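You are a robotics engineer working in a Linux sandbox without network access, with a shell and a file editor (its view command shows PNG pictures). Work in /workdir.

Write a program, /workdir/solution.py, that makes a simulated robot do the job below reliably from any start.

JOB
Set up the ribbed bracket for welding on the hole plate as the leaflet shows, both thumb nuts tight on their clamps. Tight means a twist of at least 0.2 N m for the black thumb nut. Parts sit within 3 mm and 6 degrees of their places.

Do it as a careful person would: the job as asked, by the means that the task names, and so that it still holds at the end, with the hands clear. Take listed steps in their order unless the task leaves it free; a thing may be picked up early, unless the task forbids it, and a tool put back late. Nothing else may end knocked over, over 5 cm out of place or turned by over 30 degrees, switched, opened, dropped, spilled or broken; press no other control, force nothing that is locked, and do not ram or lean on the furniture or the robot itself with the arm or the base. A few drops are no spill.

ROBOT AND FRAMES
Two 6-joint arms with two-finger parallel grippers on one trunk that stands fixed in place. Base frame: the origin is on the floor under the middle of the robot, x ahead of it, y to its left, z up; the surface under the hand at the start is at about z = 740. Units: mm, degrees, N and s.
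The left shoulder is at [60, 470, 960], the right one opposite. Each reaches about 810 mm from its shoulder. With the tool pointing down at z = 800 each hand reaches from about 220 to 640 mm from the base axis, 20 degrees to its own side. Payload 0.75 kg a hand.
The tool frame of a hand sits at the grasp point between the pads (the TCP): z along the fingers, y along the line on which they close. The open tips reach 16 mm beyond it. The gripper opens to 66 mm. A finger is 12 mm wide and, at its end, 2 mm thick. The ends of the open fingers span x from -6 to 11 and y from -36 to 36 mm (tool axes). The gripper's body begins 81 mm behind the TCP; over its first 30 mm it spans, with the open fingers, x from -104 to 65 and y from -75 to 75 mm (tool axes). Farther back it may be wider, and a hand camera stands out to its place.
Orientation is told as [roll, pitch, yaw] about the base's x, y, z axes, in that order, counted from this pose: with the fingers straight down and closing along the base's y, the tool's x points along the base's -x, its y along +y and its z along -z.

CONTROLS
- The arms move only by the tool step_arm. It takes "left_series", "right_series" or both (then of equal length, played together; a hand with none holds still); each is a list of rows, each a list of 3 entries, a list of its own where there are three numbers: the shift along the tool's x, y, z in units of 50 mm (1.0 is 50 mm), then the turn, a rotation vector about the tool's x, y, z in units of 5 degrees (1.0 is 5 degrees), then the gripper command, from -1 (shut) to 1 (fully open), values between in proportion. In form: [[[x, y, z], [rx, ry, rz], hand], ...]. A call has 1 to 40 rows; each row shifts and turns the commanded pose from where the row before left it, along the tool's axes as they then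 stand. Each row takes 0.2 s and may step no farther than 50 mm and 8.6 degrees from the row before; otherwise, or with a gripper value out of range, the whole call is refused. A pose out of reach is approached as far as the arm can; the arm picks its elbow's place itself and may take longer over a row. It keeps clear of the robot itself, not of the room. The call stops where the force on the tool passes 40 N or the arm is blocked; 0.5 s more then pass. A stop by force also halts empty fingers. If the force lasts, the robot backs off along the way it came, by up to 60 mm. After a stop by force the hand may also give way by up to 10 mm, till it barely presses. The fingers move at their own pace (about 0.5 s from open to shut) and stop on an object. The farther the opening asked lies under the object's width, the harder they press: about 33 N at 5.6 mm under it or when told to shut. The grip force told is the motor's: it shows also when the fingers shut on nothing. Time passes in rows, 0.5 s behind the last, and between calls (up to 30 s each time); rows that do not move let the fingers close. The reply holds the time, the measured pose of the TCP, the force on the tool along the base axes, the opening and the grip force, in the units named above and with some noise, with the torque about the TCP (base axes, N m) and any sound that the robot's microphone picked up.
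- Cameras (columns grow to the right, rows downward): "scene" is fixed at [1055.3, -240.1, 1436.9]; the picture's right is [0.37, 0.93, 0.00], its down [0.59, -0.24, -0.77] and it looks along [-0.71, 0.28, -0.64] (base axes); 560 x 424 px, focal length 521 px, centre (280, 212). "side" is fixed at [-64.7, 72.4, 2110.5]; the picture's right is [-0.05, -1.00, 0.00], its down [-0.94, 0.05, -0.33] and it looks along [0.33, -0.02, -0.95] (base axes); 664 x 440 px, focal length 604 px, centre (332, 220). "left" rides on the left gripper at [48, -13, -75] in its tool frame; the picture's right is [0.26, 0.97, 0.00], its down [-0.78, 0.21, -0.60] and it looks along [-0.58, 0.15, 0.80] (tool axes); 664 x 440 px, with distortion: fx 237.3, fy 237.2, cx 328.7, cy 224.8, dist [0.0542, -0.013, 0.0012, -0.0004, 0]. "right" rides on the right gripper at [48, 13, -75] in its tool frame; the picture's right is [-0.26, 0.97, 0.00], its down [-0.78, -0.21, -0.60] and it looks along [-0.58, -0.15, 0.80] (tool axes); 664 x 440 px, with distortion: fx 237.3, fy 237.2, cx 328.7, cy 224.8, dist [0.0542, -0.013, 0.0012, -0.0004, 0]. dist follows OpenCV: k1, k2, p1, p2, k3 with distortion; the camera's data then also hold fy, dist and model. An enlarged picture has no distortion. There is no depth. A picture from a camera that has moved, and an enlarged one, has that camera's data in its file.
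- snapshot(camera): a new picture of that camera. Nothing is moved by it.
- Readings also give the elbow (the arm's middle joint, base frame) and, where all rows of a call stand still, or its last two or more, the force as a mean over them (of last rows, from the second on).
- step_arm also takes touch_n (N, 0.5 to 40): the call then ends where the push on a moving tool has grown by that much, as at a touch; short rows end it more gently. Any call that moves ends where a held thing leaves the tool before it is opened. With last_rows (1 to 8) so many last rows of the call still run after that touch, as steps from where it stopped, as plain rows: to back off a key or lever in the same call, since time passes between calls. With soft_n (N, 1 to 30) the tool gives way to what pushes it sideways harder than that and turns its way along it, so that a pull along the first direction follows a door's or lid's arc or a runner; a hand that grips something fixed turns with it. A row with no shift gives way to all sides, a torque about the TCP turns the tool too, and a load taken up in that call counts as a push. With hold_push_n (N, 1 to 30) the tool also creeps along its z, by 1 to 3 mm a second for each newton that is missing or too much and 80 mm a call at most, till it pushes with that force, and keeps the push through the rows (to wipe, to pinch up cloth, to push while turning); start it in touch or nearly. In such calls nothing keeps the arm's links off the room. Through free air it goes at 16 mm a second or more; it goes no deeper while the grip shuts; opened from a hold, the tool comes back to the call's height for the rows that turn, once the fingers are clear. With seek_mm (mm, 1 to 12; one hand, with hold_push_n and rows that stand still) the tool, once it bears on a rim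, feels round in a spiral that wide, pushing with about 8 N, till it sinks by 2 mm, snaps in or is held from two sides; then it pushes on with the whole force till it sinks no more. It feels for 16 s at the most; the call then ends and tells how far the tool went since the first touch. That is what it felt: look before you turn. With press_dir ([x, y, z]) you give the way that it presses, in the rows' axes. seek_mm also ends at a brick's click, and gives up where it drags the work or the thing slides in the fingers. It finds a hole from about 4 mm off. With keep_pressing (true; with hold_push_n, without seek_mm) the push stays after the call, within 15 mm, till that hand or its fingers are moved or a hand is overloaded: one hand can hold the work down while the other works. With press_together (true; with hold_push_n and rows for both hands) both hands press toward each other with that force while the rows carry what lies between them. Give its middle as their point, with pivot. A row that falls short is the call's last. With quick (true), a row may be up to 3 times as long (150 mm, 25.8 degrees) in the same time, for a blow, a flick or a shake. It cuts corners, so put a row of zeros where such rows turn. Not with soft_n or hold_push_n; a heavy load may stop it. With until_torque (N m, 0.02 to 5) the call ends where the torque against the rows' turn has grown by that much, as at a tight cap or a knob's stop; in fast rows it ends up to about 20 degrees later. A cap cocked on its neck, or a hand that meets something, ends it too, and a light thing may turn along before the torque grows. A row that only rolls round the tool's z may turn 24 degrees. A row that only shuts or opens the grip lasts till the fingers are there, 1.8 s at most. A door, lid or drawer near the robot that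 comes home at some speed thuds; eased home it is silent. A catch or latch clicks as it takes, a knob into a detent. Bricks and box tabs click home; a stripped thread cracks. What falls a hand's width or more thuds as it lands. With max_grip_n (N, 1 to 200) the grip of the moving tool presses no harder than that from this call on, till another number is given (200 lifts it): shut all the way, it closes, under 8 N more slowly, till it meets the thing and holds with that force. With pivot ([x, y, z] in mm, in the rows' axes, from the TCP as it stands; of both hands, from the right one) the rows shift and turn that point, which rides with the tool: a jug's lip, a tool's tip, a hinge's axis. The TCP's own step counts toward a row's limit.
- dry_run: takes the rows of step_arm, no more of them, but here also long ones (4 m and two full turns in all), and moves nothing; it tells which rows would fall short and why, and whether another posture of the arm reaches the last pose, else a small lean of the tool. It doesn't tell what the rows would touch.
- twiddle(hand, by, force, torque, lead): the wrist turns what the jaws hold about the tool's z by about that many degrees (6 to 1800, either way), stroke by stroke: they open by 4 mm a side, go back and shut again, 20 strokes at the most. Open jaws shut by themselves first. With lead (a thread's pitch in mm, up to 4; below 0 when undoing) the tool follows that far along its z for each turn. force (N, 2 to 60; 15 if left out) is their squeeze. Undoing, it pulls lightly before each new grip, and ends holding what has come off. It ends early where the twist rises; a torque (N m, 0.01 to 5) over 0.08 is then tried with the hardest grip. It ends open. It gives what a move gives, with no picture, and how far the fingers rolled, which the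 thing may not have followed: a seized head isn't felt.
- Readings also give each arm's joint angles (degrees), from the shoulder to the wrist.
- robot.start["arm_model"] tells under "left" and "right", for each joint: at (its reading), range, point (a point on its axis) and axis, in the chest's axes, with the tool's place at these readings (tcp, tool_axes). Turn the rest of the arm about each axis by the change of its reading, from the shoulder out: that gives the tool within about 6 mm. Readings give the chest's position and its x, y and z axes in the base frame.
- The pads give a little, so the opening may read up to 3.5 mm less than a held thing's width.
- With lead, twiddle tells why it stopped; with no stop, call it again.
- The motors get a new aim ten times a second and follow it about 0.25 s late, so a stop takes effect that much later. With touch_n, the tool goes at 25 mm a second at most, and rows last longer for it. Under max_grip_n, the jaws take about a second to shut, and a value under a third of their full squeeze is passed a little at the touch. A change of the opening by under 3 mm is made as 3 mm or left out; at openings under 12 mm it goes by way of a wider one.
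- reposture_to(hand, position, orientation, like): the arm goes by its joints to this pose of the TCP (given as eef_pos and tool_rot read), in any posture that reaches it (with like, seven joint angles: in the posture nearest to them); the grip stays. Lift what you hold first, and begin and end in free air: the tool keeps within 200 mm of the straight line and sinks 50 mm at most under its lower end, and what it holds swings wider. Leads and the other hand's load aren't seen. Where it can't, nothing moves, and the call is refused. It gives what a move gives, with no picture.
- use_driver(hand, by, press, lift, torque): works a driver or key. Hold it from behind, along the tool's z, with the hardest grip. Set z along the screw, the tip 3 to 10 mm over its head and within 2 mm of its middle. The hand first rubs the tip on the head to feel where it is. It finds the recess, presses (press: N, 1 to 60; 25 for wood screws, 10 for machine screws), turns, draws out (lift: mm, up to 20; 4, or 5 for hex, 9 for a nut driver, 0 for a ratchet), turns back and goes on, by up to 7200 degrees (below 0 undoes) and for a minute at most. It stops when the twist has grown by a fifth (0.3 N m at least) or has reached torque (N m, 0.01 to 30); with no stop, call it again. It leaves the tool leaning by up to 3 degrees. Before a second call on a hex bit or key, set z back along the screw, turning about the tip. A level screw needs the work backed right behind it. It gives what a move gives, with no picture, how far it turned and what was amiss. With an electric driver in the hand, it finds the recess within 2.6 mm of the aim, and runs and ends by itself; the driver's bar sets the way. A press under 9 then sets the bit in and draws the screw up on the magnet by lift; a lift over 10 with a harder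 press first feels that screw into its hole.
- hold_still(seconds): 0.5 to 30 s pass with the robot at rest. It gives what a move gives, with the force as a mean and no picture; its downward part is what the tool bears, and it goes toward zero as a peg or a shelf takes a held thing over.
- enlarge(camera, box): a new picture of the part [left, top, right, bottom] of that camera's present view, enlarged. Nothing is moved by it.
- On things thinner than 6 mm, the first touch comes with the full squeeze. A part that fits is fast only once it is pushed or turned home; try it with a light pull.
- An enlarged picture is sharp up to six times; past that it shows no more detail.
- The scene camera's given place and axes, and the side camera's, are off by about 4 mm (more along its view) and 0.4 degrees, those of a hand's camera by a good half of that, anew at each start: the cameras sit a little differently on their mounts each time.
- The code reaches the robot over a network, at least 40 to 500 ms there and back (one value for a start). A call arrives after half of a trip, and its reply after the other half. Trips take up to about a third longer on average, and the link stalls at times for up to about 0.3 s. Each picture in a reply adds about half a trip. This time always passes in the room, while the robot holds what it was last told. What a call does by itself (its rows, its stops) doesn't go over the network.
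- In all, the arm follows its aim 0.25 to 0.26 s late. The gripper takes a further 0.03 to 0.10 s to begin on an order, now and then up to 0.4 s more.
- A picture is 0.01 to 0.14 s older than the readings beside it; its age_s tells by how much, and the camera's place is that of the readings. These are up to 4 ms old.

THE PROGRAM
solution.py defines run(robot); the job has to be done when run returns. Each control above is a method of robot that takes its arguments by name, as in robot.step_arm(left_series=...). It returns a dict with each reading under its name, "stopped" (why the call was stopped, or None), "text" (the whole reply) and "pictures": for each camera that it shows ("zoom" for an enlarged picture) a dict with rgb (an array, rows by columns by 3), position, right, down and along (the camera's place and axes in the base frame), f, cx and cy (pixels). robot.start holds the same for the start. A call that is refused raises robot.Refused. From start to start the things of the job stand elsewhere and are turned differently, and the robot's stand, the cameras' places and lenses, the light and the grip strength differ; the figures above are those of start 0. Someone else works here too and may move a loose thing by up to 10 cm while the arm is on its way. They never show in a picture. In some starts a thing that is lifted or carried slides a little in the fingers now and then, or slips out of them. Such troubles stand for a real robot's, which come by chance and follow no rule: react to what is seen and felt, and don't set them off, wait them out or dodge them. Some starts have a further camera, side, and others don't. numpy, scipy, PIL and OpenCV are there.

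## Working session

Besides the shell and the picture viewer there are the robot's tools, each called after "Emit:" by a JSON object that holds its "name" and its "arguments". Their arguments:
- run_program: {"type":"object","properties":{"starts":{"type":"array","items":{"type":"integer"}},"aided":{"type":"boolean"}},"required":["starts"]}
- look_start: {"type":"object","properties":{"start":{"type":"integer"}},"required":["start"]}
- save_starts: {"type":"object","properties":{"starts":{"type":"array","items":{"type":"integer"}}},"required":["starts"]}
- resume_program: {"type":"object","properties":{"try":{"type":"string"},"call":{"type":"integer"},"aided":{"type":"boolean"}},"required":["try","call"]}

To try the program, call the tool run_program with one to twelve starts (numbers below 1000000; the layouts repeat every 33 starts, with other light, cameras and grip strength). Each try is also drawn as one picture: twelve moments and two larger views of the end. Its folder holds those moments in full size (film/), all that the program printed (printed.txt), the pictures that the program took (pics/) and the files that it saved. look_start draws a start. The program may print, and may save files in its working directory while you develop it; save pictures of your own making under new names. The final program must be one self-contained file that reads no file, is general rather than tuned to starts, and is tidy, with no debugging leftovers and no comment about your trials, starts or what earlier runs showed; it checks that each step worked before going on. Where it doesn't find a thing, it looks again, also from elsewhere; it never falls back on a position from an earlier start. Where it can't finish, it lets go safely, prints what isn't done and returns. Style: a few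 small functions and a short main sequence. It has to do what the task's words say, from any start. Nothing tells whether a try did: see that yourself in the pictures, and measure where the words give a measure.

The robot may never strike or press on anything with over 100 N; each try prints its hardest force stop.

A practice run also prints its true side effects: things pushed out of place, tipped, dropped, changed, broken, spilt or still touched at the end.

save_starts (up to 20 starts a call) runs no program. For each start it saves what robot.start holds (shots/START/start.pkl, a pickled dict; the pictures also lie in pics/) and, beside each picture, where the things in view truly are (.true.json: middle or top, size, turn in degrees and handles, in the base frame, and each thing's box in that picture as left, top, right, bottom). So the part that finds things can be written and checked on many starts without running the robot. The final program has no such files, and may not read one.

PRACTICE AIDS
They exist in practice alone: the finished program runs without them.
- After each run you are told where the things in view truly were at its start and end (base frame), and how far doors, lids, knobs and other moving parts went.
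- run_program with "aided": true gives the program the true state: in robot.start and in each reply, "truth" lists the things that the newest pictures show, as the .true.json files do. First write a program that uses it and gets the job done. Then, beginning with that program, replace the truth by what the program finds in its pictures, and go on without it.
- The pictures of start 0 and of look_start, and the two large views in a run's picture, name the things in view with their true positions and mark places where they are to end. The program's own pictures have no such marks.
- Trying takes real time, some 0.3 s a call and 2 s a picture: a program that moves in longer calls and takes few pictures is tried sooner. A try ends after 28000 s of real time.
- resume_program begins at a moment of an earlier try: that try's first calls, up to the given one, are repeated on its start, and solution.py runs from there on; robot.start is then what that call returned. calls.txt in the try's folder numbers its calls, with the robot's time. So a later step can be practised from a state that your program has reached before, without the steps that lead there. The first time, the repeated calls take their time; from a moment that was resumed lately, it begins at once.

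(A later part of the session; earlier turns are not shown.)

```bash
cd /workdir; for n in 20 33 40 42 45 50 51 52 56 61; do echo "== $n"; grep -E "MISHAP|GAVE|SKIP|CAUGHT|Trace|Error|tow |DROPPING|STOPPED" runs/031_start$n/log.txt | grep -v "was let fall" | cut -c1-150; done
```

```text
== 20
[268 t486 cpu67] DROPPING thumb nut [28.38 72.85 79.14]
[284 t519 cpu72] MISHAP the thumb nut is not where it was seen <[51, 75, 13] y141.0 t116> <[0, -125, 34] y-143.0 t0>
[341 t621 cpu101] MISHAP a thumb nut is not to be found <[51, 75, 13] y141.0 t116> <[0, -125, 34] y-143.0 t0>
[352 t669 cpu105] MISHAP the thumb nut is not where it was seen <[51, 75, 13] y141.0 t116> <[0, -125, 34] y-143.0 t0>
[366 t702 cpu110] MISHAP the thumb nut is not where it was seen <[51, 75, 13] y141.0 t116> <[0, -125, 34] y-143.0 t0>
[374 t713 cpu115] MISHAP a thumb nut is not to be found <[51, 75, 13] y141.0 t116> <[0, -125, 34] y-143.0 t0>
[374 t713 cpu115] SKIPPED a thumb nut could not be fitted: a thumb nut is not to be found
[384 t738 cpu116] DROPPING web [ 0.74 -1.41 70.88]
[478 t903 cpu131] DROPPING rib [ 58.62 311.64  38.9 ]
== 33
[83 t204 cpu46] DROPPING locating pin [-13.62 -69.52  67.26]
[187 t392 cpu55] DROPPING strap clamp [  -5.5  -117.08   54.98]
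[199 t414 cpu59] MISHAP the strap clamp lies another way round <[-207, 218, -18] y-76.0 t11> <[-42, -118, 11] y-86.0 t180>
[245 t503 cpu67] STOPPED step_arm stopped in row 1 (right hand): the force on the tool passed its limit at 40 N (the readings are from after the stop)
[264 t548 cpu68] STOPPED step_arm stopped in row 20 (left hand): the held thing left the tool; the commanded pose is now the measured one
[264 t548 cpu68] MISHAP the strap clamp slipped out of the fingers <[-207, 218, -18] y-76.0 t11> <[-173, -85, -14] y-165.0 t180>
[275 t571 cpu72] MISHAP the strap clamp is not where it was seen <[-207, 218, -18] y-76.0 t11> <[-173, -85, -14] y-165.0 t180>
[381 t774 cpu88] DROPPING strap clamp [-207.23  215.91   19.29]
[432 t867 cpu95] DROPPING thumb nut [ -80.19 -122.57   30.97]
[459 t913 cpu99] MISHAP the thumb nut is not properly on its stud <[-77, 198, -17] y-171.0 t0> <[0, -125, 29] y27.0 t180>
[538 t1056 cpu107] DROPPING web [16.85 99.93 82.99]
[554 t1094 cpu121] MISHAP the fingers missed the web <[86, 111, -3] y26.0 t83>
[562 t1111 cpu122] MISHAP the fingers missed the web <[86, 111, -3] y26.0 t83>
[571 t1129 cpu123] MISHAP the fingers missed the web <[86, 111, -3] y26.0 t83>
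[580 t1141 cpu124] MISHAP the fingers missed the web <[86, 111, -3] y26.0 t83>
[589 t1153 cpu125] MISHAP the fingers missed the web <[86, 111, -3] y26.0 t83>
[589 t1153 cpu125] GAVE UP a web could not be fitted: the fingers missed the web
== 40
[85 t190 cpu45] DROPPING locating pin [  1.37 -76.23  49.48]
[98 t216 cpu48] MISHAP the locating pin is not where it was seen <[-3, -70, 21] y-4.0 t15> <[-91, 171, 1] y-149.0 t0>
[154 t307 cpu54] STOPPED step_arm stopped in row 5 (right hand): the force on the tool passed its limit at 40 N (the readings are from after the stop)
[156 t310 cpu54] STOPPED step_arm stopped in row 4 (right hand): the force on the tool passed its limit at 48 N (the readings are from after the stop)
[158 t312 cpu54] STOPPED step_arm stopped in row 4 (right hand): the force on the tool passed its limit at 51 N (the readings are from after the stop)
[159 t314 cpu54] STOPPED step_arm stopped in row 3 (right hand): the force on the tool passed its limit at 40 N (the readings are from after the stop)
[162 t317 cpu55] STOPPED step_arm stopped in row 3 (right hand): the force on the tool passed its limit at 80 N (the readings are from after the stop)
[163 t318 cpu55] STOPPED step_arm stopped in row 4 (right hand): the force on the tool passed its limit at 47 N (the readings are from after the stop)
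[163 t318 cpu55] CAUGHT the copper plate slipped out of the fingers
[163 t318 cpu55] MISHAP the copper plate slipped out of the fingers <[-26, 4, 2] y69.0 t0>
[245 t468 cpu65] DROPPING strap clamp [ -9.04 123.65  57.11]
[257 t486 cpu68] MISHAP the strap clamp lies another way round <[-44, 105, 11] y76.0 t180> <[0, -116, 11] y-90.0 t0>
[406 t742 cpu97] MISHAP the strap clamp lies another way round <[-42, -195, -14] y-45.0 t180> <[0, -116, 11] y-90.0 t0>
[411 t758 cpu98] MISHAP the strap clamp lies another way round <[-42, -195, -14] y-45.0 t180> <[0, -116, 11] y-90.0 t0>
[427 t794 cpu100] SKIPPED a strap clamp could not be fitted: the strap clamp lies another way round
[523 t969 cpu109] DROPPING rib [ 11.32 -24.64 103.46]
[583 t1109 cpu161] MISHAP the rib is not where it was seen <[58, 356, 5] y0.0 t0> <[58, 312, 5] y0.0 t0> <[58, 268, 5] y0.0 t0> <[136, -8, 2] y101.0 t
[591 t1124 cpu169] MISHAP a rib is not to be found <[58, 356, 5] y0.0 t0> <[58, 312, 5] y0.0 t0> <[58, 268, 5] y0.0 t0> <[136, -8, 2] y101.0 t90>
[599 t1144 cpu176] MISHAP a rib is not to be found <[58, 356, 5] y0.0 t0> <[58, 312, 5] y0.0 t0> <[58, 268, 5] y0.0 t0> <[136, -8, 2] y101.0 t90>
[607 t1163 cpu183] MISHAP a rib is not to be found <[58, 356, 5] y0.0 t0> <[58, 312, 5] y0.0 t0> <[58, 268, 5] y0.0 t0> <[136, -8, 2] y101.0 t90>
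[615 t1183 cpu190] MISHAP a rib is not to be found <[58, 356, 5] y0.0 t0> <[58, 312, 5] y0.0 t0> <[58, 268, 5] y0.0 t0> <[136, -8, 2] y101.0 t90>
[615 t1183 cpu190] SKIPPED a rib could not be fitted: a rib is not to be found
[627 t1206 cpu191] DROPPING rib [ 59.77 265.81  43.01]
[710 t1311 cpu209] CAUGHT the rib does not go in
[715 t1316 cpu209] MISHAP the rib is not to be seen in its place <[58, 356, 5] y0.0 t0> <[130, -23, 0] y-2.0 t180> <[62, 290, -5] y0.0 t90> <[139, -7,
[723 t1327 cpu216] MISHAP a rib is not to be found <[58, 356, 5] y0.0 t0> <[130, -23, 0] y-2.0 t180> <[62, 290, -5] y0.0 t90> <[139, -7, 2] y-69.0 t90
[731 t1344 cpu223] MISHAP a rib is not to be found <[58, 356, 5] y0.0 t0> <[130, -23, 0] y-2.0 t180> <[62, 290, -5] y0.0 t90> <[139, -7, 2] y-69.0 t90
[739 t1362 cpu231] MISHAP a rib is not to be found <[58, 356, 5] y0.0 t0> <[130, -23, 0] y-2.0 t180> <[62, 290, -5] y0.0 t90> <[139, -7, 2] y-69.0 t90
[747 t1380 cpu238] MISHAP a rib is not to be found <[58, 356, 5] y0.0 t0> <[130, -23, 0] y-2.0 t180> <[62, 290, -5] y0.0 t90> <[139, -7, 2] y-69.0 t90
[747 t1380 cpu238] SKIPPED a rib could not be fitted: a rib is not to be found
[759 t1403 cpu239] MISHAP the fingers missed the rib <[58, 356, 5] y0.0 t0> <[130, -23, 0] y-2.0 t180> <[62, 288, -5] y0.0 t90> <[139, -7, 2] y-69.0 t
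[763 t1408 cpu239] MISHAP the rib is not where it was seen <[58, 356, 5] y0.0 t0> <[130, -23, 0] y-2.0 t180> <[62, 288, -5] y0.0 t90> <[139, -7, 2] y-
[779 t1445 cpu252] STOPPED step_arm stopped in row 3 (left hand): the held thing left the tool; the commanded pose is now the measured one
[779 t1445 cpu252] MISHAP the rib slipped out of the fingers <[58, 356, 5] y0.0 t0> <[130, -23, 0] y-2.0 t180> <[68, 287, -5] y-1.0 t90> <[139, -7, 2]
[864 t1570 cpu272] CAUGHT the rib does not go in
[868 t1574 cpu273] MISHAP the rib is not to be seen in its place <[58, 356, 5] y0.0 t0> <[130, -23, 0] y-2.0 t180> <[62, 19, 27] y77.0 t90> <[139, -7,
[878 t1602 cpu281] MISHAP the rib is not where it was seen <[58, 356, 5] y0.0 t0> <[130, -23, 0] y-2.0 t180> <[62, 19, 27] y77.0 t90> <[139, -7, 2] y-
[886 t1617 cpu289] MISHAP a rib is not to be found <[58, 356, 5] y0.0 t0> <[130, -23, 0] y-2.0 t180> <[62, 19, 27] y77.0 t90> <[139, -7, 2] y-69.0 t90
[886 t1617 cpu289] SKIPPED a rib could not be fitted: a rib is not to be found
[894 t1636 cpu289] MISHAP the fingers missed the rib <[58, 356, 5] y0.0 t0> <[130, -23, 0] y-2.0 t180> <[62, 19, 27] y77.0 t90> <[139, -7, 2] y-69.0 t
[902 t1646 cpu290] MISHAP the fingers missed the rib <[58, 356, 5] y0.0 t0> <[130, -23, 0] y-2.0 t180> <[62, 19, 27] y77.0 t90> <[139, -7, 2] y-69.0 t
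[910 t1661 cpu290] MISHAP the fingers missed the rib <[58, 356, 5] y0.0 t0> <[130, -23, 0] y-2.0 t180> <[62, 19, 27] y77.0 t90> <[139, -7, 2] y-69.0 t
[919 t1673 cpu291] MISHAP the fingers missed the rib <[58, 356, 5] y0.0 t0> <[130, -23, 0] y-2.0 t180> <[62, 19, 27] y77.0 t90> <[139, -7, 2] y-69.0 t
[927 t1683 cpu291] MISHAP the fingers missed the rib <[58, 356, 5] y0.0 t0> <[130, -23, 0] y-2.0 t180> <[62, 19, 27] y77.0 t90> <[139, -7, 2] y-69.0 t
[935 t1698 cpu292] MISHAP the fingers missed the rib <[58, 356, 5] y0.0 t0> <[130, -23, 0] y-2.0 t180> <[62, 19, 27] y77.0 t90> <[139, -7, 2] y-69.0 t
[935 t1698 cpu292] SKIPPED a rib could not be fitted: the fingers missed the rib
[946 t1717 cpu292] DROPPING top plate [ 108.39 -288.42   25.97]
[987 t1779 cpu299] DROPPING weld boss [120.56 172.12 149.81]
[1024 t1836 cpu305] DROPPING weld boss [-25.39 243.24  47.82]
[1036 t1857 cpu311] MISHAP the weld boss lies another way round <[0, -60, 69] y11.0 t0> <[4, 287, -10] y167.0 t180>
[1038 t1860 cpu312] MISHAP no hand can take the weld boss <[0, -60, 69] y11.0 t0> <[4, 287, -10] y167.0 t180>
[1048 t1880 cpu317] MISHAP the weld boss lies another way round <[0, -60, 69] y11.0 t0> <[4, 287, -10] y167.0 t180>
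[1050 t1883 cpu318] MISHAP no hand can take the weld boss <[0, -60, 69] y11.0 t0> <[4, 287, -10] y167.0 t180>
[1060 t1904 cpu323] MISHAP the weld boss lies another way round <[0, -60, 69] y11.0 t0> <[4, 287, -10] y167.0 t180>
[1060 t1904 cpu323] SKIPPED a weld boss could not be fitted: the weld boss lies another way round
== 42
[85 t239 cpu48] DROPPING locating pin [147.03  44.29  33.52]
[178 t431 cpu56] DROPPING copper plate [-113.59 -191.06   47.53]
[280 t639 cpu66] DROPPING strap clamp [  0.44 120.08  52.28]
[392 t881 cpu81] DROPPING rib [ 57.38 203.74  43.16]
[485 t1088 cpu97] DROPPING rib [  2.19  52.34 103.49]
[525 t1181 cpu108] DROPPING top plate [  76.53 -230.7    56.19]
[565 t1263 cpu114] DROPPING weld boss [161.87 265.61  24.34]
[577 t1287 cpu118] MISHAP the weld boss has to be taken in another way <[175, 280, -14] y137.0 t90> <[183, 327, -15] y61.0 t0>
== 45
[132 t333 cpu54] DROPPING copper plate [-1.65 -3.18 54.39]
[146 t360 cpu59] MISHAP no hand can take the copper plate <[-5, 0, 23] y91.0 t52>
[156 t386 cpu64] MISHAP the copper plate is not where it was seen <[-5, 0, 23] y91.0 t52>
[166 t410 cpu69] MISHAP the copper plate is not where it was seen <[-5, 0, 23] y91.0 t52>
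[178 t438 cpu75] MISHAP the copper plate is not where it was seen <[-5, 0, 23] y91.0 t52>
[189 t461 cpu79] MISHAP no hand can take the copper plate <[-5, 0, 23] y91.0 t52>
[189 t461 cpu79] GAVE UP a copper plate could not be fitted: no hand can take the copper plate
== 50
[81 t210 cpu47] DROPPING locating pin [-96.51  46.34  35.46]
[257 t528 cpu63] DROPPING thumb nut [  -1.54 -124.48   50.25]
[292 t599 cpu66] DROPPING thumb nut [-124.46  -32.16   18.57]
[364 t757 cpu74] DROPPING rib [ 53.88  44.62 105.42]
[376 t787 cpu83] MISHAP the rib is not where it was seen <[58, 356, 5] y0.0 t0> <[58, 312, 5] y0.0 t0> <[58, 268, 5] y0.0 t0> <[136, 45, 2] y-107.0 t9
[386 t815 cpu93] MISHAP the rib is not where it was seen <[58, 356, 5] y0.0 t0> <[58, 312, 5] y0.0 t0> <[58, 268, 5] y0.0 t0> <[136, 45, 2] y-107.0 t9
[396 t842 cpu102] MISHAP the rib is not where it was seen <[58, 356, 5] y0.0 t0> <[58, 312, 5] y0.0 t0> <[58, 268, 5] y0.0 t0> <[136, 45, 2] y-107.0 t
[406 t869 cpu110] MISHAP the rib is not where it was seen <[58, 356, 5] y0.0 t0> <[58, 312, 5] y0.0 t0> <[58, 268, 5] y0.0 t0> <[136, 45, 2] y-107.0 t
[422 t910 cpu118] MISHAP the fingers missed the rib <[58, 356, 5] y0.0 t0> <[58, 312, 5] y0.0 t0> <[58, 268, 5] y0.0 t0> <[136, 45, 2] y-107.0 t90>
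[422 t910 cpu118] SKIPPED a rib could not be fitted: the fingers missed the rib
[430 t922 cpu119] MISHAP the fingers missed the rib <[58, 356, 5] y0.0 t0> <[58, 312, 5] y0.0 t0> <[58, 268, 5] y0.0 t0> <[136, 45, 2] y-107.0 t90>
[442 t940 cpu119] MISHAP the fingers missed the rib <[58, 356, 5] y0.0 t0> <[58, 312, 5] y0.0 t0> <[58, 268, 5] y0.0 t0> <[136, 45, 2] y-107.0 t90>
[446 t950 cpu120] MISHAP the rib is not where it was seen <[58, 356, 5] y0.0 t0> <[58, 312, 5] y0.0 t0> <[58, 268, 5] y0.0 t0> <[136, 45, 2] y-107.0 t
[460 t991 cpu130] MISHAP the fingers missed the rib <[58, 356, 5] y0.0 t0> <[58, 312, 5] y0.0 t0> <[58, 268, 5] y0.0 t0> <[136, 45, 2] y-107.0 t90>
[468 t1009 cpu130] MISHAP the fingers missed the rib <[58, 356, 5] y0.0 t0> <[58, 312, 5] y0.0 t0> <[58, 268, 5] y0.0 t0> <[136, 45, 2] y-107.0 t90>
[472 t1016 cpu131] MISHAP the rib is not where it was seen <[58, 356, 5] y0.0 t0> <[58, 312, 5] y0.0 t0> <[58, 268, 5] y0.0 t0> <[136, 45, 2] y-107.0 
[472 t1016 cpu131] SKIPPED a rib could not be fitted: the rib is not where it was seen
[482 t1036 cpu132] DROPPING rib [ 49.3  179.86  60.64]
[546 t1163 cpu147] MISHAP the fingers missed the rib <[58, 356, 5] y0.0 t0> <[58, 312, 5] y0.0 t0> <[0, 16, 34] y-180.0 t0> <[136, 45, 2] y-107.0 t90>
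[560 t1182 cpu147] MISHAP the fingers missed the rib <[58, 356, 5] y0.0 t0> <[58, 312, 5] y0.0 t0> <[0, 16, 34] y-180.0 t0> <[136, 45, 2] y-107.0 t90>
[571 t1198 cpu148] MISHAP the fingers missed the rib <[58, 356, 5] y0.0 t0> <[58, 312, 5] y0.0 t0> <[0, 16, 34] y-180.0 t0> <[136, 45, 2] y-107.0 t90>
[584 t1221 cpu149] MISHAP the fingers missed the rib <[58, 356, 5] y0.0 t0> <[58, 312, 5] y0.0 t0> <[0, 16, 34] y-180.0 t0> <[136, 45, 2] y-107.0 t90>
[588 t1228 cpu150] MISHAP the rib is not where it was seen <[58, 356, 5] y0.0 t0> <[58, 312, 5] y0.0 t0> <[0, 16, 34] y-180.0 t0> <[136, 45, 2] y-107.
[598 t1258 cpu161] MISHAP the rib is not where it was seen <[58, 356, 5] y0.0 t0> <[58, 312, 5] y0.0 t0> <[0, 16, 34] y-180.0 t0> <[136, 45, 2] y-107.
[598 t1258 cpu161] SKIPPED a rib could not be fitted: the rib is not where it was seen
[609 t1281 cpu162] DROPPING top plate [  65.69 -275.91   26.67]
== 51
[204 t393 cpu56] DROPPING strap clamp [-33.63 234.68  65.93]
[415 t769 cpu95] DROPPING thumb nut [  -1.25 -162.97   51.43]
[505 t933 cpu105] DROPPING rib [33.41 25.97 99.34]
[566 t1086 cpu160] MISHAP the rib is not where it was seen <[58, 356, 5] y0.0 t0> <[58, 312, 5] y0.0 t0> <[58, 268, 5] y0.0 t0> <[64, 11, 2] y-122.0 t
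[627 t1212 cpu174] DROPPING rib [ 57.31 268.02  40.42]
[691 t1329 cpu180] DROPPING rib [ 34.31 111.86  99.87]
[776 t1471 cpu191] DROPPING weld boss [-203.69  229.17  131.88]
[786 t1486 cpu198] MISHAP a weld boss is not to be found <[-207, 237, -14] y-169.0 t44> <[1, -59, 69] y-143.0 t0>
[794 t1504 cpu204] MISHAP a weld boss is not to be found <[-207, 237, -14] y-169.0 t44> <[1, -59, 69] y-143.0 t0>
[802 t1522 cpu210] MISHAP a weld boss is not to be found <[-207, 237, -14] y-169.0 t44> <[1, -59, 69] y-143.0 t0>
[810 t1539 cpu215] MISHAP a weld boss is not to be found <[-207, 237, -14] y-169.0 t44> <[1, -59, 69] y-143.0 t0>
[818 t1555 cpu220] MISHAP a weld boss is not to be found <[-207, 237, -14] y-169.0 t44> <[1, -59, 69] y-143.0 t0>
[818 t1555 cpu220] SKIPPED a weld boss could not be fitted: a weld boss is not to be found
== 52
[107 t260 cpu55] DROPPING locating pin [-193.13  179.72   61.2 ]
[120 t288 cpu58] MISHAP the locating pin is not where it was seen <[-196, 213, -17] y178.0 t90> <[0, -75, 1] y-35.0 t0>
[165 t385 cpu62] DROPPING copper plate [ -20.38 -122.22   51.54]
[206 t464 cpu69] DROPPING foot plate [ -20.31 -341.32   22.31]
[267 t579 cpu76] STOPPED step_arm stopped in row 3 (right hand): the held thing left the tool; the commanded pose is now the measured one
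[267 t579 cpu76] MISHAP the strap clamp slipped out of the fingers <[0, -115, 11] y-89.0 t0> <[-196, -46, -18] y-154.0 t11>
[352 t765 cpu86] DROPPING thumb nut [-155.16 -178.53   19.98]
[443 t952 cpu98] DROPPING rib [-13.64 187.25  72.52]
[515 t1117 cpu108] DROPPING rib [-110.77  127.43   48.84]
[566 t1216 cpu113] DROPPING rib [ 62.11 305.09  65.57]
[576 t1233 cpu121] MISHAP no hand can take the rib <[58, 356, 5] y0.0 t0> <[65, 281, -7] y0.0 t64> <[1, -17, 34] y0.0 t0> <[1, -49, 34] y180.0 t0>
[586 t1269 cpu132] MISHAP the rib is not where it was seen <[58, 356, 5] y0.0 t0> <[65, 281, -7] y0.0 t64> <[1, -17, 34] y0.0 t0> <[1, -49, 34] y180.0
[600 t1306 cpu141] MISHAP the fingers missed the rib <[58, 356, 5] y0.0 t0> <[65, 281, -7] y0.0 t64> <[1, -17, 34] y0.0 t0> <[1, -49, 34] y180.0 t0>
[604 t1318 cpu142] MISHAP the rib is not where it was seen <[58, 356, 5] y0.0 t0> <[65, 281, -7] y0.0 t64> <[1, -17, 34] y0.0 t0> <[1, -49, 34] y180.0
[614 t1350 cpu151] MISHAP the rib is not where it was seen <[58, 356, 5] y0.0 t0> <[65, 281, -7] y0.0 t64> <[1, -17, 34] y0.0 t0> <[1, -49, 34] y180.0
[614 t1350 cpu151] SKIPPED a rib could not be fitted: the rib is not where it was seen
[624 t1374 cpu152] DROPPING rib [  5.95  53.69 104.83]
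[641 t1425 cpu165] MISHAP the rib is not where it was seen <[126, 49, 2] y122.0 t90> <[65, 281, -7] y0.0 t64> <[1, -17, 34] y0.0 t0> <[1, -49, 34] y18
[656 t1470 cpu178] MISHAP the rib is not where it was seen <[126, 49, 2] y122.0 t90> <[65, 281, -7] y0.0 t64> <[1, -17, 34] y0.0 t0> <[1, -49, 34] y18
[709 t1628 cpu239] MISHAP the rib is not where it was seen <[126, 49, 2] y122.0 t90> <[65, 281, -7] y0.0 t64> <[1, -17, 34] y0.0 t0> <[1, -49, 34] y18
[717 t1646 cpu247] MISHAP a rib is not to be found <[126, 49, 2] y122.0 t90> <[65, 281, -7] y0.0 t64> <[1, -17, 34] y0.0 t0> <[1, -49, 34] y180.0 t0>
[731 t1692 cpu256] MISHAP the rib is not where it was seen <[126, 49, 2] y122.0 t90> <[65, 281, -7] y0.0 t64> <[1, -17, 34] y0.0 t0> <[1, -49, 34] y18
[731 t1692 cpu256] SKIPPED a rib could not be fitted: the rib is not where it was seen
[760 t1752 cpu259] MISHAP the weld boss is not where it was seen <[-47, 160, -15] y-108.0 t0> <[5, 436, -15] y-153.0 t0>
[801 t1841 cpu265] DROPPING weld boss [ 27.87 236.14  37.41]
[811 t1860 cpu269] MISHAP a weld boss is not to be found <[0, -59, 69] y-95.0 t0> <[0, 378, -10] y-139.0 t180>
[819 t1878 cpu273] MISHAP a weld boss is not to be found <[0, -59, 69] y-95.0 t0> <[0, 378, -10] y-139.0 t180>
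[827 t1896 cpu276] MISHAP a weld boss is not to be found <[0, -59, 69] y-95.0 t0> <[0, 378, -10] y-139.0 t180>
[835 t1914 cpu280] MISHAP a weld boss is not to be found <[0, -59, 69] y-95.0 t0> <[0, 378, -10] y-139.0 t180>
[843 t1931 cpu283] MISHAP a weld boss is not to be found <[0, -59, 69] y-95.0 t0> <[0, 378, -10] y-139.0 t180>
[843 t1931 cpu283] SKIPPED a weld boss could not be fitted: a weld boss is not to be found
== 56
[269 t555 cpu62] DROPPING thumb nut [ -2.18 117.62  53.44]
[385 t807 cpu83] DROPPING web [18.81 76.71 80.13]
[395 t822 cpu92] MISHAP a web is not to be found <[19, 85, 36] y-90.0 t6>
[403 t843 cpu102] MISHAP a web is not to be found <[19, 85, 36] y-90.0 t6>
[411 t866 cpu110] MISHAP a web is not to be found <[19, 85, 36] y-90.0 t6>
[419 t887 cpu118] MISHAP a web is not to be found <[19, 85, 36] y-90.0 t6>
[427 t908 cpu125] MISHAP a web is not to be found <[19, 85, 36] y-90.0 t6>
[427 t908 cpu125] GAVE UP a web could not be fitted: a web is not to be found
== 61
[139 t306 cpu63] MISHAP the copper plate cannot be brought to its place <[-146, -214, 20] y-83.0 t4>
[141 t310 cpu64] MISHAP the copper plate cannot be brought to its place <[-146, -214, 29] y-83.0 t4>
[144 t316 cpu64] DROPPING copper plate [-146.09 -212.64   -2.38]
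[161 t347 cpu68] MISHAP the copper plate cannot be brought to its place <[-144, -211, 19] y-82.0 t4>
[163 t350 cpu68] MISHAP the copper plate cannot be brought to its place <[-143, -211, 29] y-82.0 t4>
[259 t526 cpu77] DROPPING strap clamp [  0.42 118.36  47.89]
[359 t714 cpu86] DROPPING rib [ 62.18 223.97  39.62]
[435 t843 cpu93] DROPPING rib [ 58.27 311.65  40.05]
[481 t930 cpu106] DROPPING rib [ 61.07 320.05  51.02]
[500 t972 cpu116] MISHAP the fingers do not get down to the rib <[86, 337, 10] y-31.0 t71> <[1, 16, 34] y0.0 t0> <[0, -16, 34] y0.0 t0> <[0, -48, 34] 
[507 t983 cpu117] MISHAP the rib is not where it was seen <[116, 326, -20] y0.0 t90> <[1, 16, 34] y0.0 t0> <[0, -16, 34] y0.0 t0> <[0, -48, 34] y0.0 t
[614 t1185 cpu131] DROPPING weld boss [-14.41 170.46  63.91]
[626 t1205 cpu134] MISHAP the weld boss lies another way round <[-2, 160, -15] y95.0 t180> <[1, -60, 69] y-160.0 t0>
```

```bash
cd /workdir; cat tmp/st.py | head -40; python3 tmp/st.py 031 2>&1 | tail -30 | cut -c1-200
```

```text
import sys,glob,re,collections
import numpy as np
runs=[f for r in sys.argv[1:] for f in sorted(glob.glob(f'runs/{r}_start*/log.txt'))]
mis=collections.Counter(); tries=collections.defaultdict(list); slides=collections.defaultdict(list)
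for f in runs:
    name=f.split('/')[1].replace('_start','_'); cur=None; n=0; held=[]
    for l in open(f):
        m=re.match(r'\[(\d+) \S+ \S+\] (.*)',l)
        if not m: continue
        c,t=int(m[1]),m[2]
        if t.startswith('MISHAP'): mis[re.sub(r' *<.*','',t[7:]).strip()[:70]]+=1
        if t.startswith('leg') and t.endswith('fit'):
            cur=[name,c,[]]; tries[re.match(r'leg (.*?) [\d.]+ fit',t)[1]].append(cur)
        if t.startswith('inserted') and cur: cur[2].append(t.split()[-3:-1])
        m=re.match(r'held (.*?) #\d+ score (\S+) n\d+ \[(.*)\]',t)
        if m: held.append((float(m[2])-.04*len(held),m[1],np.array(m[3].split(),float)))
        elif held:
            s,k,v=max(held,key=lambda h:h[0]); held=[]
            if np.linalg.norm(v[:3])>2.5 or np.linalg.norm(v[3:])>4: slides[k].append((name,c,round(v[2],1),round(np.linalg.norm(v[3:]),1)))
print(len(runs),'runs')
for k,v in mis.most_common(): print(v,k)
for k,v in tries.items():
    print(k,len(v),collections.Counter(len(x[2]) for x in v))
    for x in v:
        if len(x[2])>2: print('   ',x[0],x[1],' '.join('/'.join(a) for a in x[2]))
for k,v in slides.items(): print(k,' '.join(f'{a}@{b}:{c}/{d}' for a,b,c,d in v))
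2 the locating pin is not where it was seen
2 the rib is not to be seen in its place
2 no hand can take the weld boss
2 no hand can take the copper plate
1 the strap clamp is not where it was seen
1 the thumb nut is not properly on its stud
1 the copper plate slipped out of the fingers
1 the rib slipped out of the fingers
1 the weld boss has to be taken in another way
1 the foot plate was let fall
1 no hand can take the rib
1 the weld boss is not where it was seen
1 the fingers do not get down to the rib
locating pin 22 Counter({0: 20, 1: 2})
copper plate 13 Counter({0: 12, 1: 1})
foot plate 9 Counter({0: 8, 1: 1})
strap clamp 21 Counter({0: 21})
thumb nut 21 Counter({0: 21})
web 9 Counter({1: 6, 0: 3})
rib 31 Counter({0: 28, 6: 2, 1: 1})
    031_40 644 0.42/24.33 0.41/24.48 1.47/24.78 1.41/24.65 0.46/24.70 2.83/25.12
    031_40 809 1.91/25.24 2.12/25.32 3.42/25.21 0.79/25.12 4.12/25.29 4.83/25.19
top plate 9 Counter({1: 7, 0: 2})
weld boss 16 Counter({1: 11, 0: 5})
locating pin 031_20@92:3.0/0.4
rib 031_20@409:3.8/1.0 031_20@423:2.4/1.0 031_52@565:5.5/0.4 031_52@623:1.9/0.7 031_61@376:4.7/0.5
thumb nut 031_33@452:-3.0/1.0 031_33@454:-3.0/0.9 031_33@486:-2.8/0.8 031_33@488:-2.7/0.8
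copper plate 031_40@143:1.4/14.3 031_40@151:0.6/13.3 031_40@153:2.8/13.0 031_40@161:-0.9/7.9
strap clamp 031_51@290:0.9/0.6
weld boss 031_61@649:3.2/3.7 031_61@651:0.4/4.0
```

```bash
cd /workdir && ls && wc -l src/*.py && cp -r src tmp/src_v8 && ls runs | tail -30
```

```text
__pycache__
build.py
dev.py
exp
kin.py
lg.sh
mont.py
ov.py
pics
rp.py
runs
shots
solution.py
src
start0
tmp
   214 src/a_geometry.py
   266 src/b_things.py
   230 src/c_vision.py
   323 src/d_arm.py
   224 src/e_cell.py
   136 src/f_find.py
   197 src/g_plan.py
   489 src/h_job.py
   206 src/z_debug.py
  2285 total
026_start10
026_start11
026_start14
026_start4
026_start5
026_start6
026_start7
026_start8
027_start14
028_start14
029_start20
029_start21
029_start22
029_start23
029_start24
029_start25
029_start26
029_start27
029_start28
031_start20
031_start33
031_start40
031_start42
031_start45
031_start50
031_start51
031_start52
031_start56
031_start61
made
```

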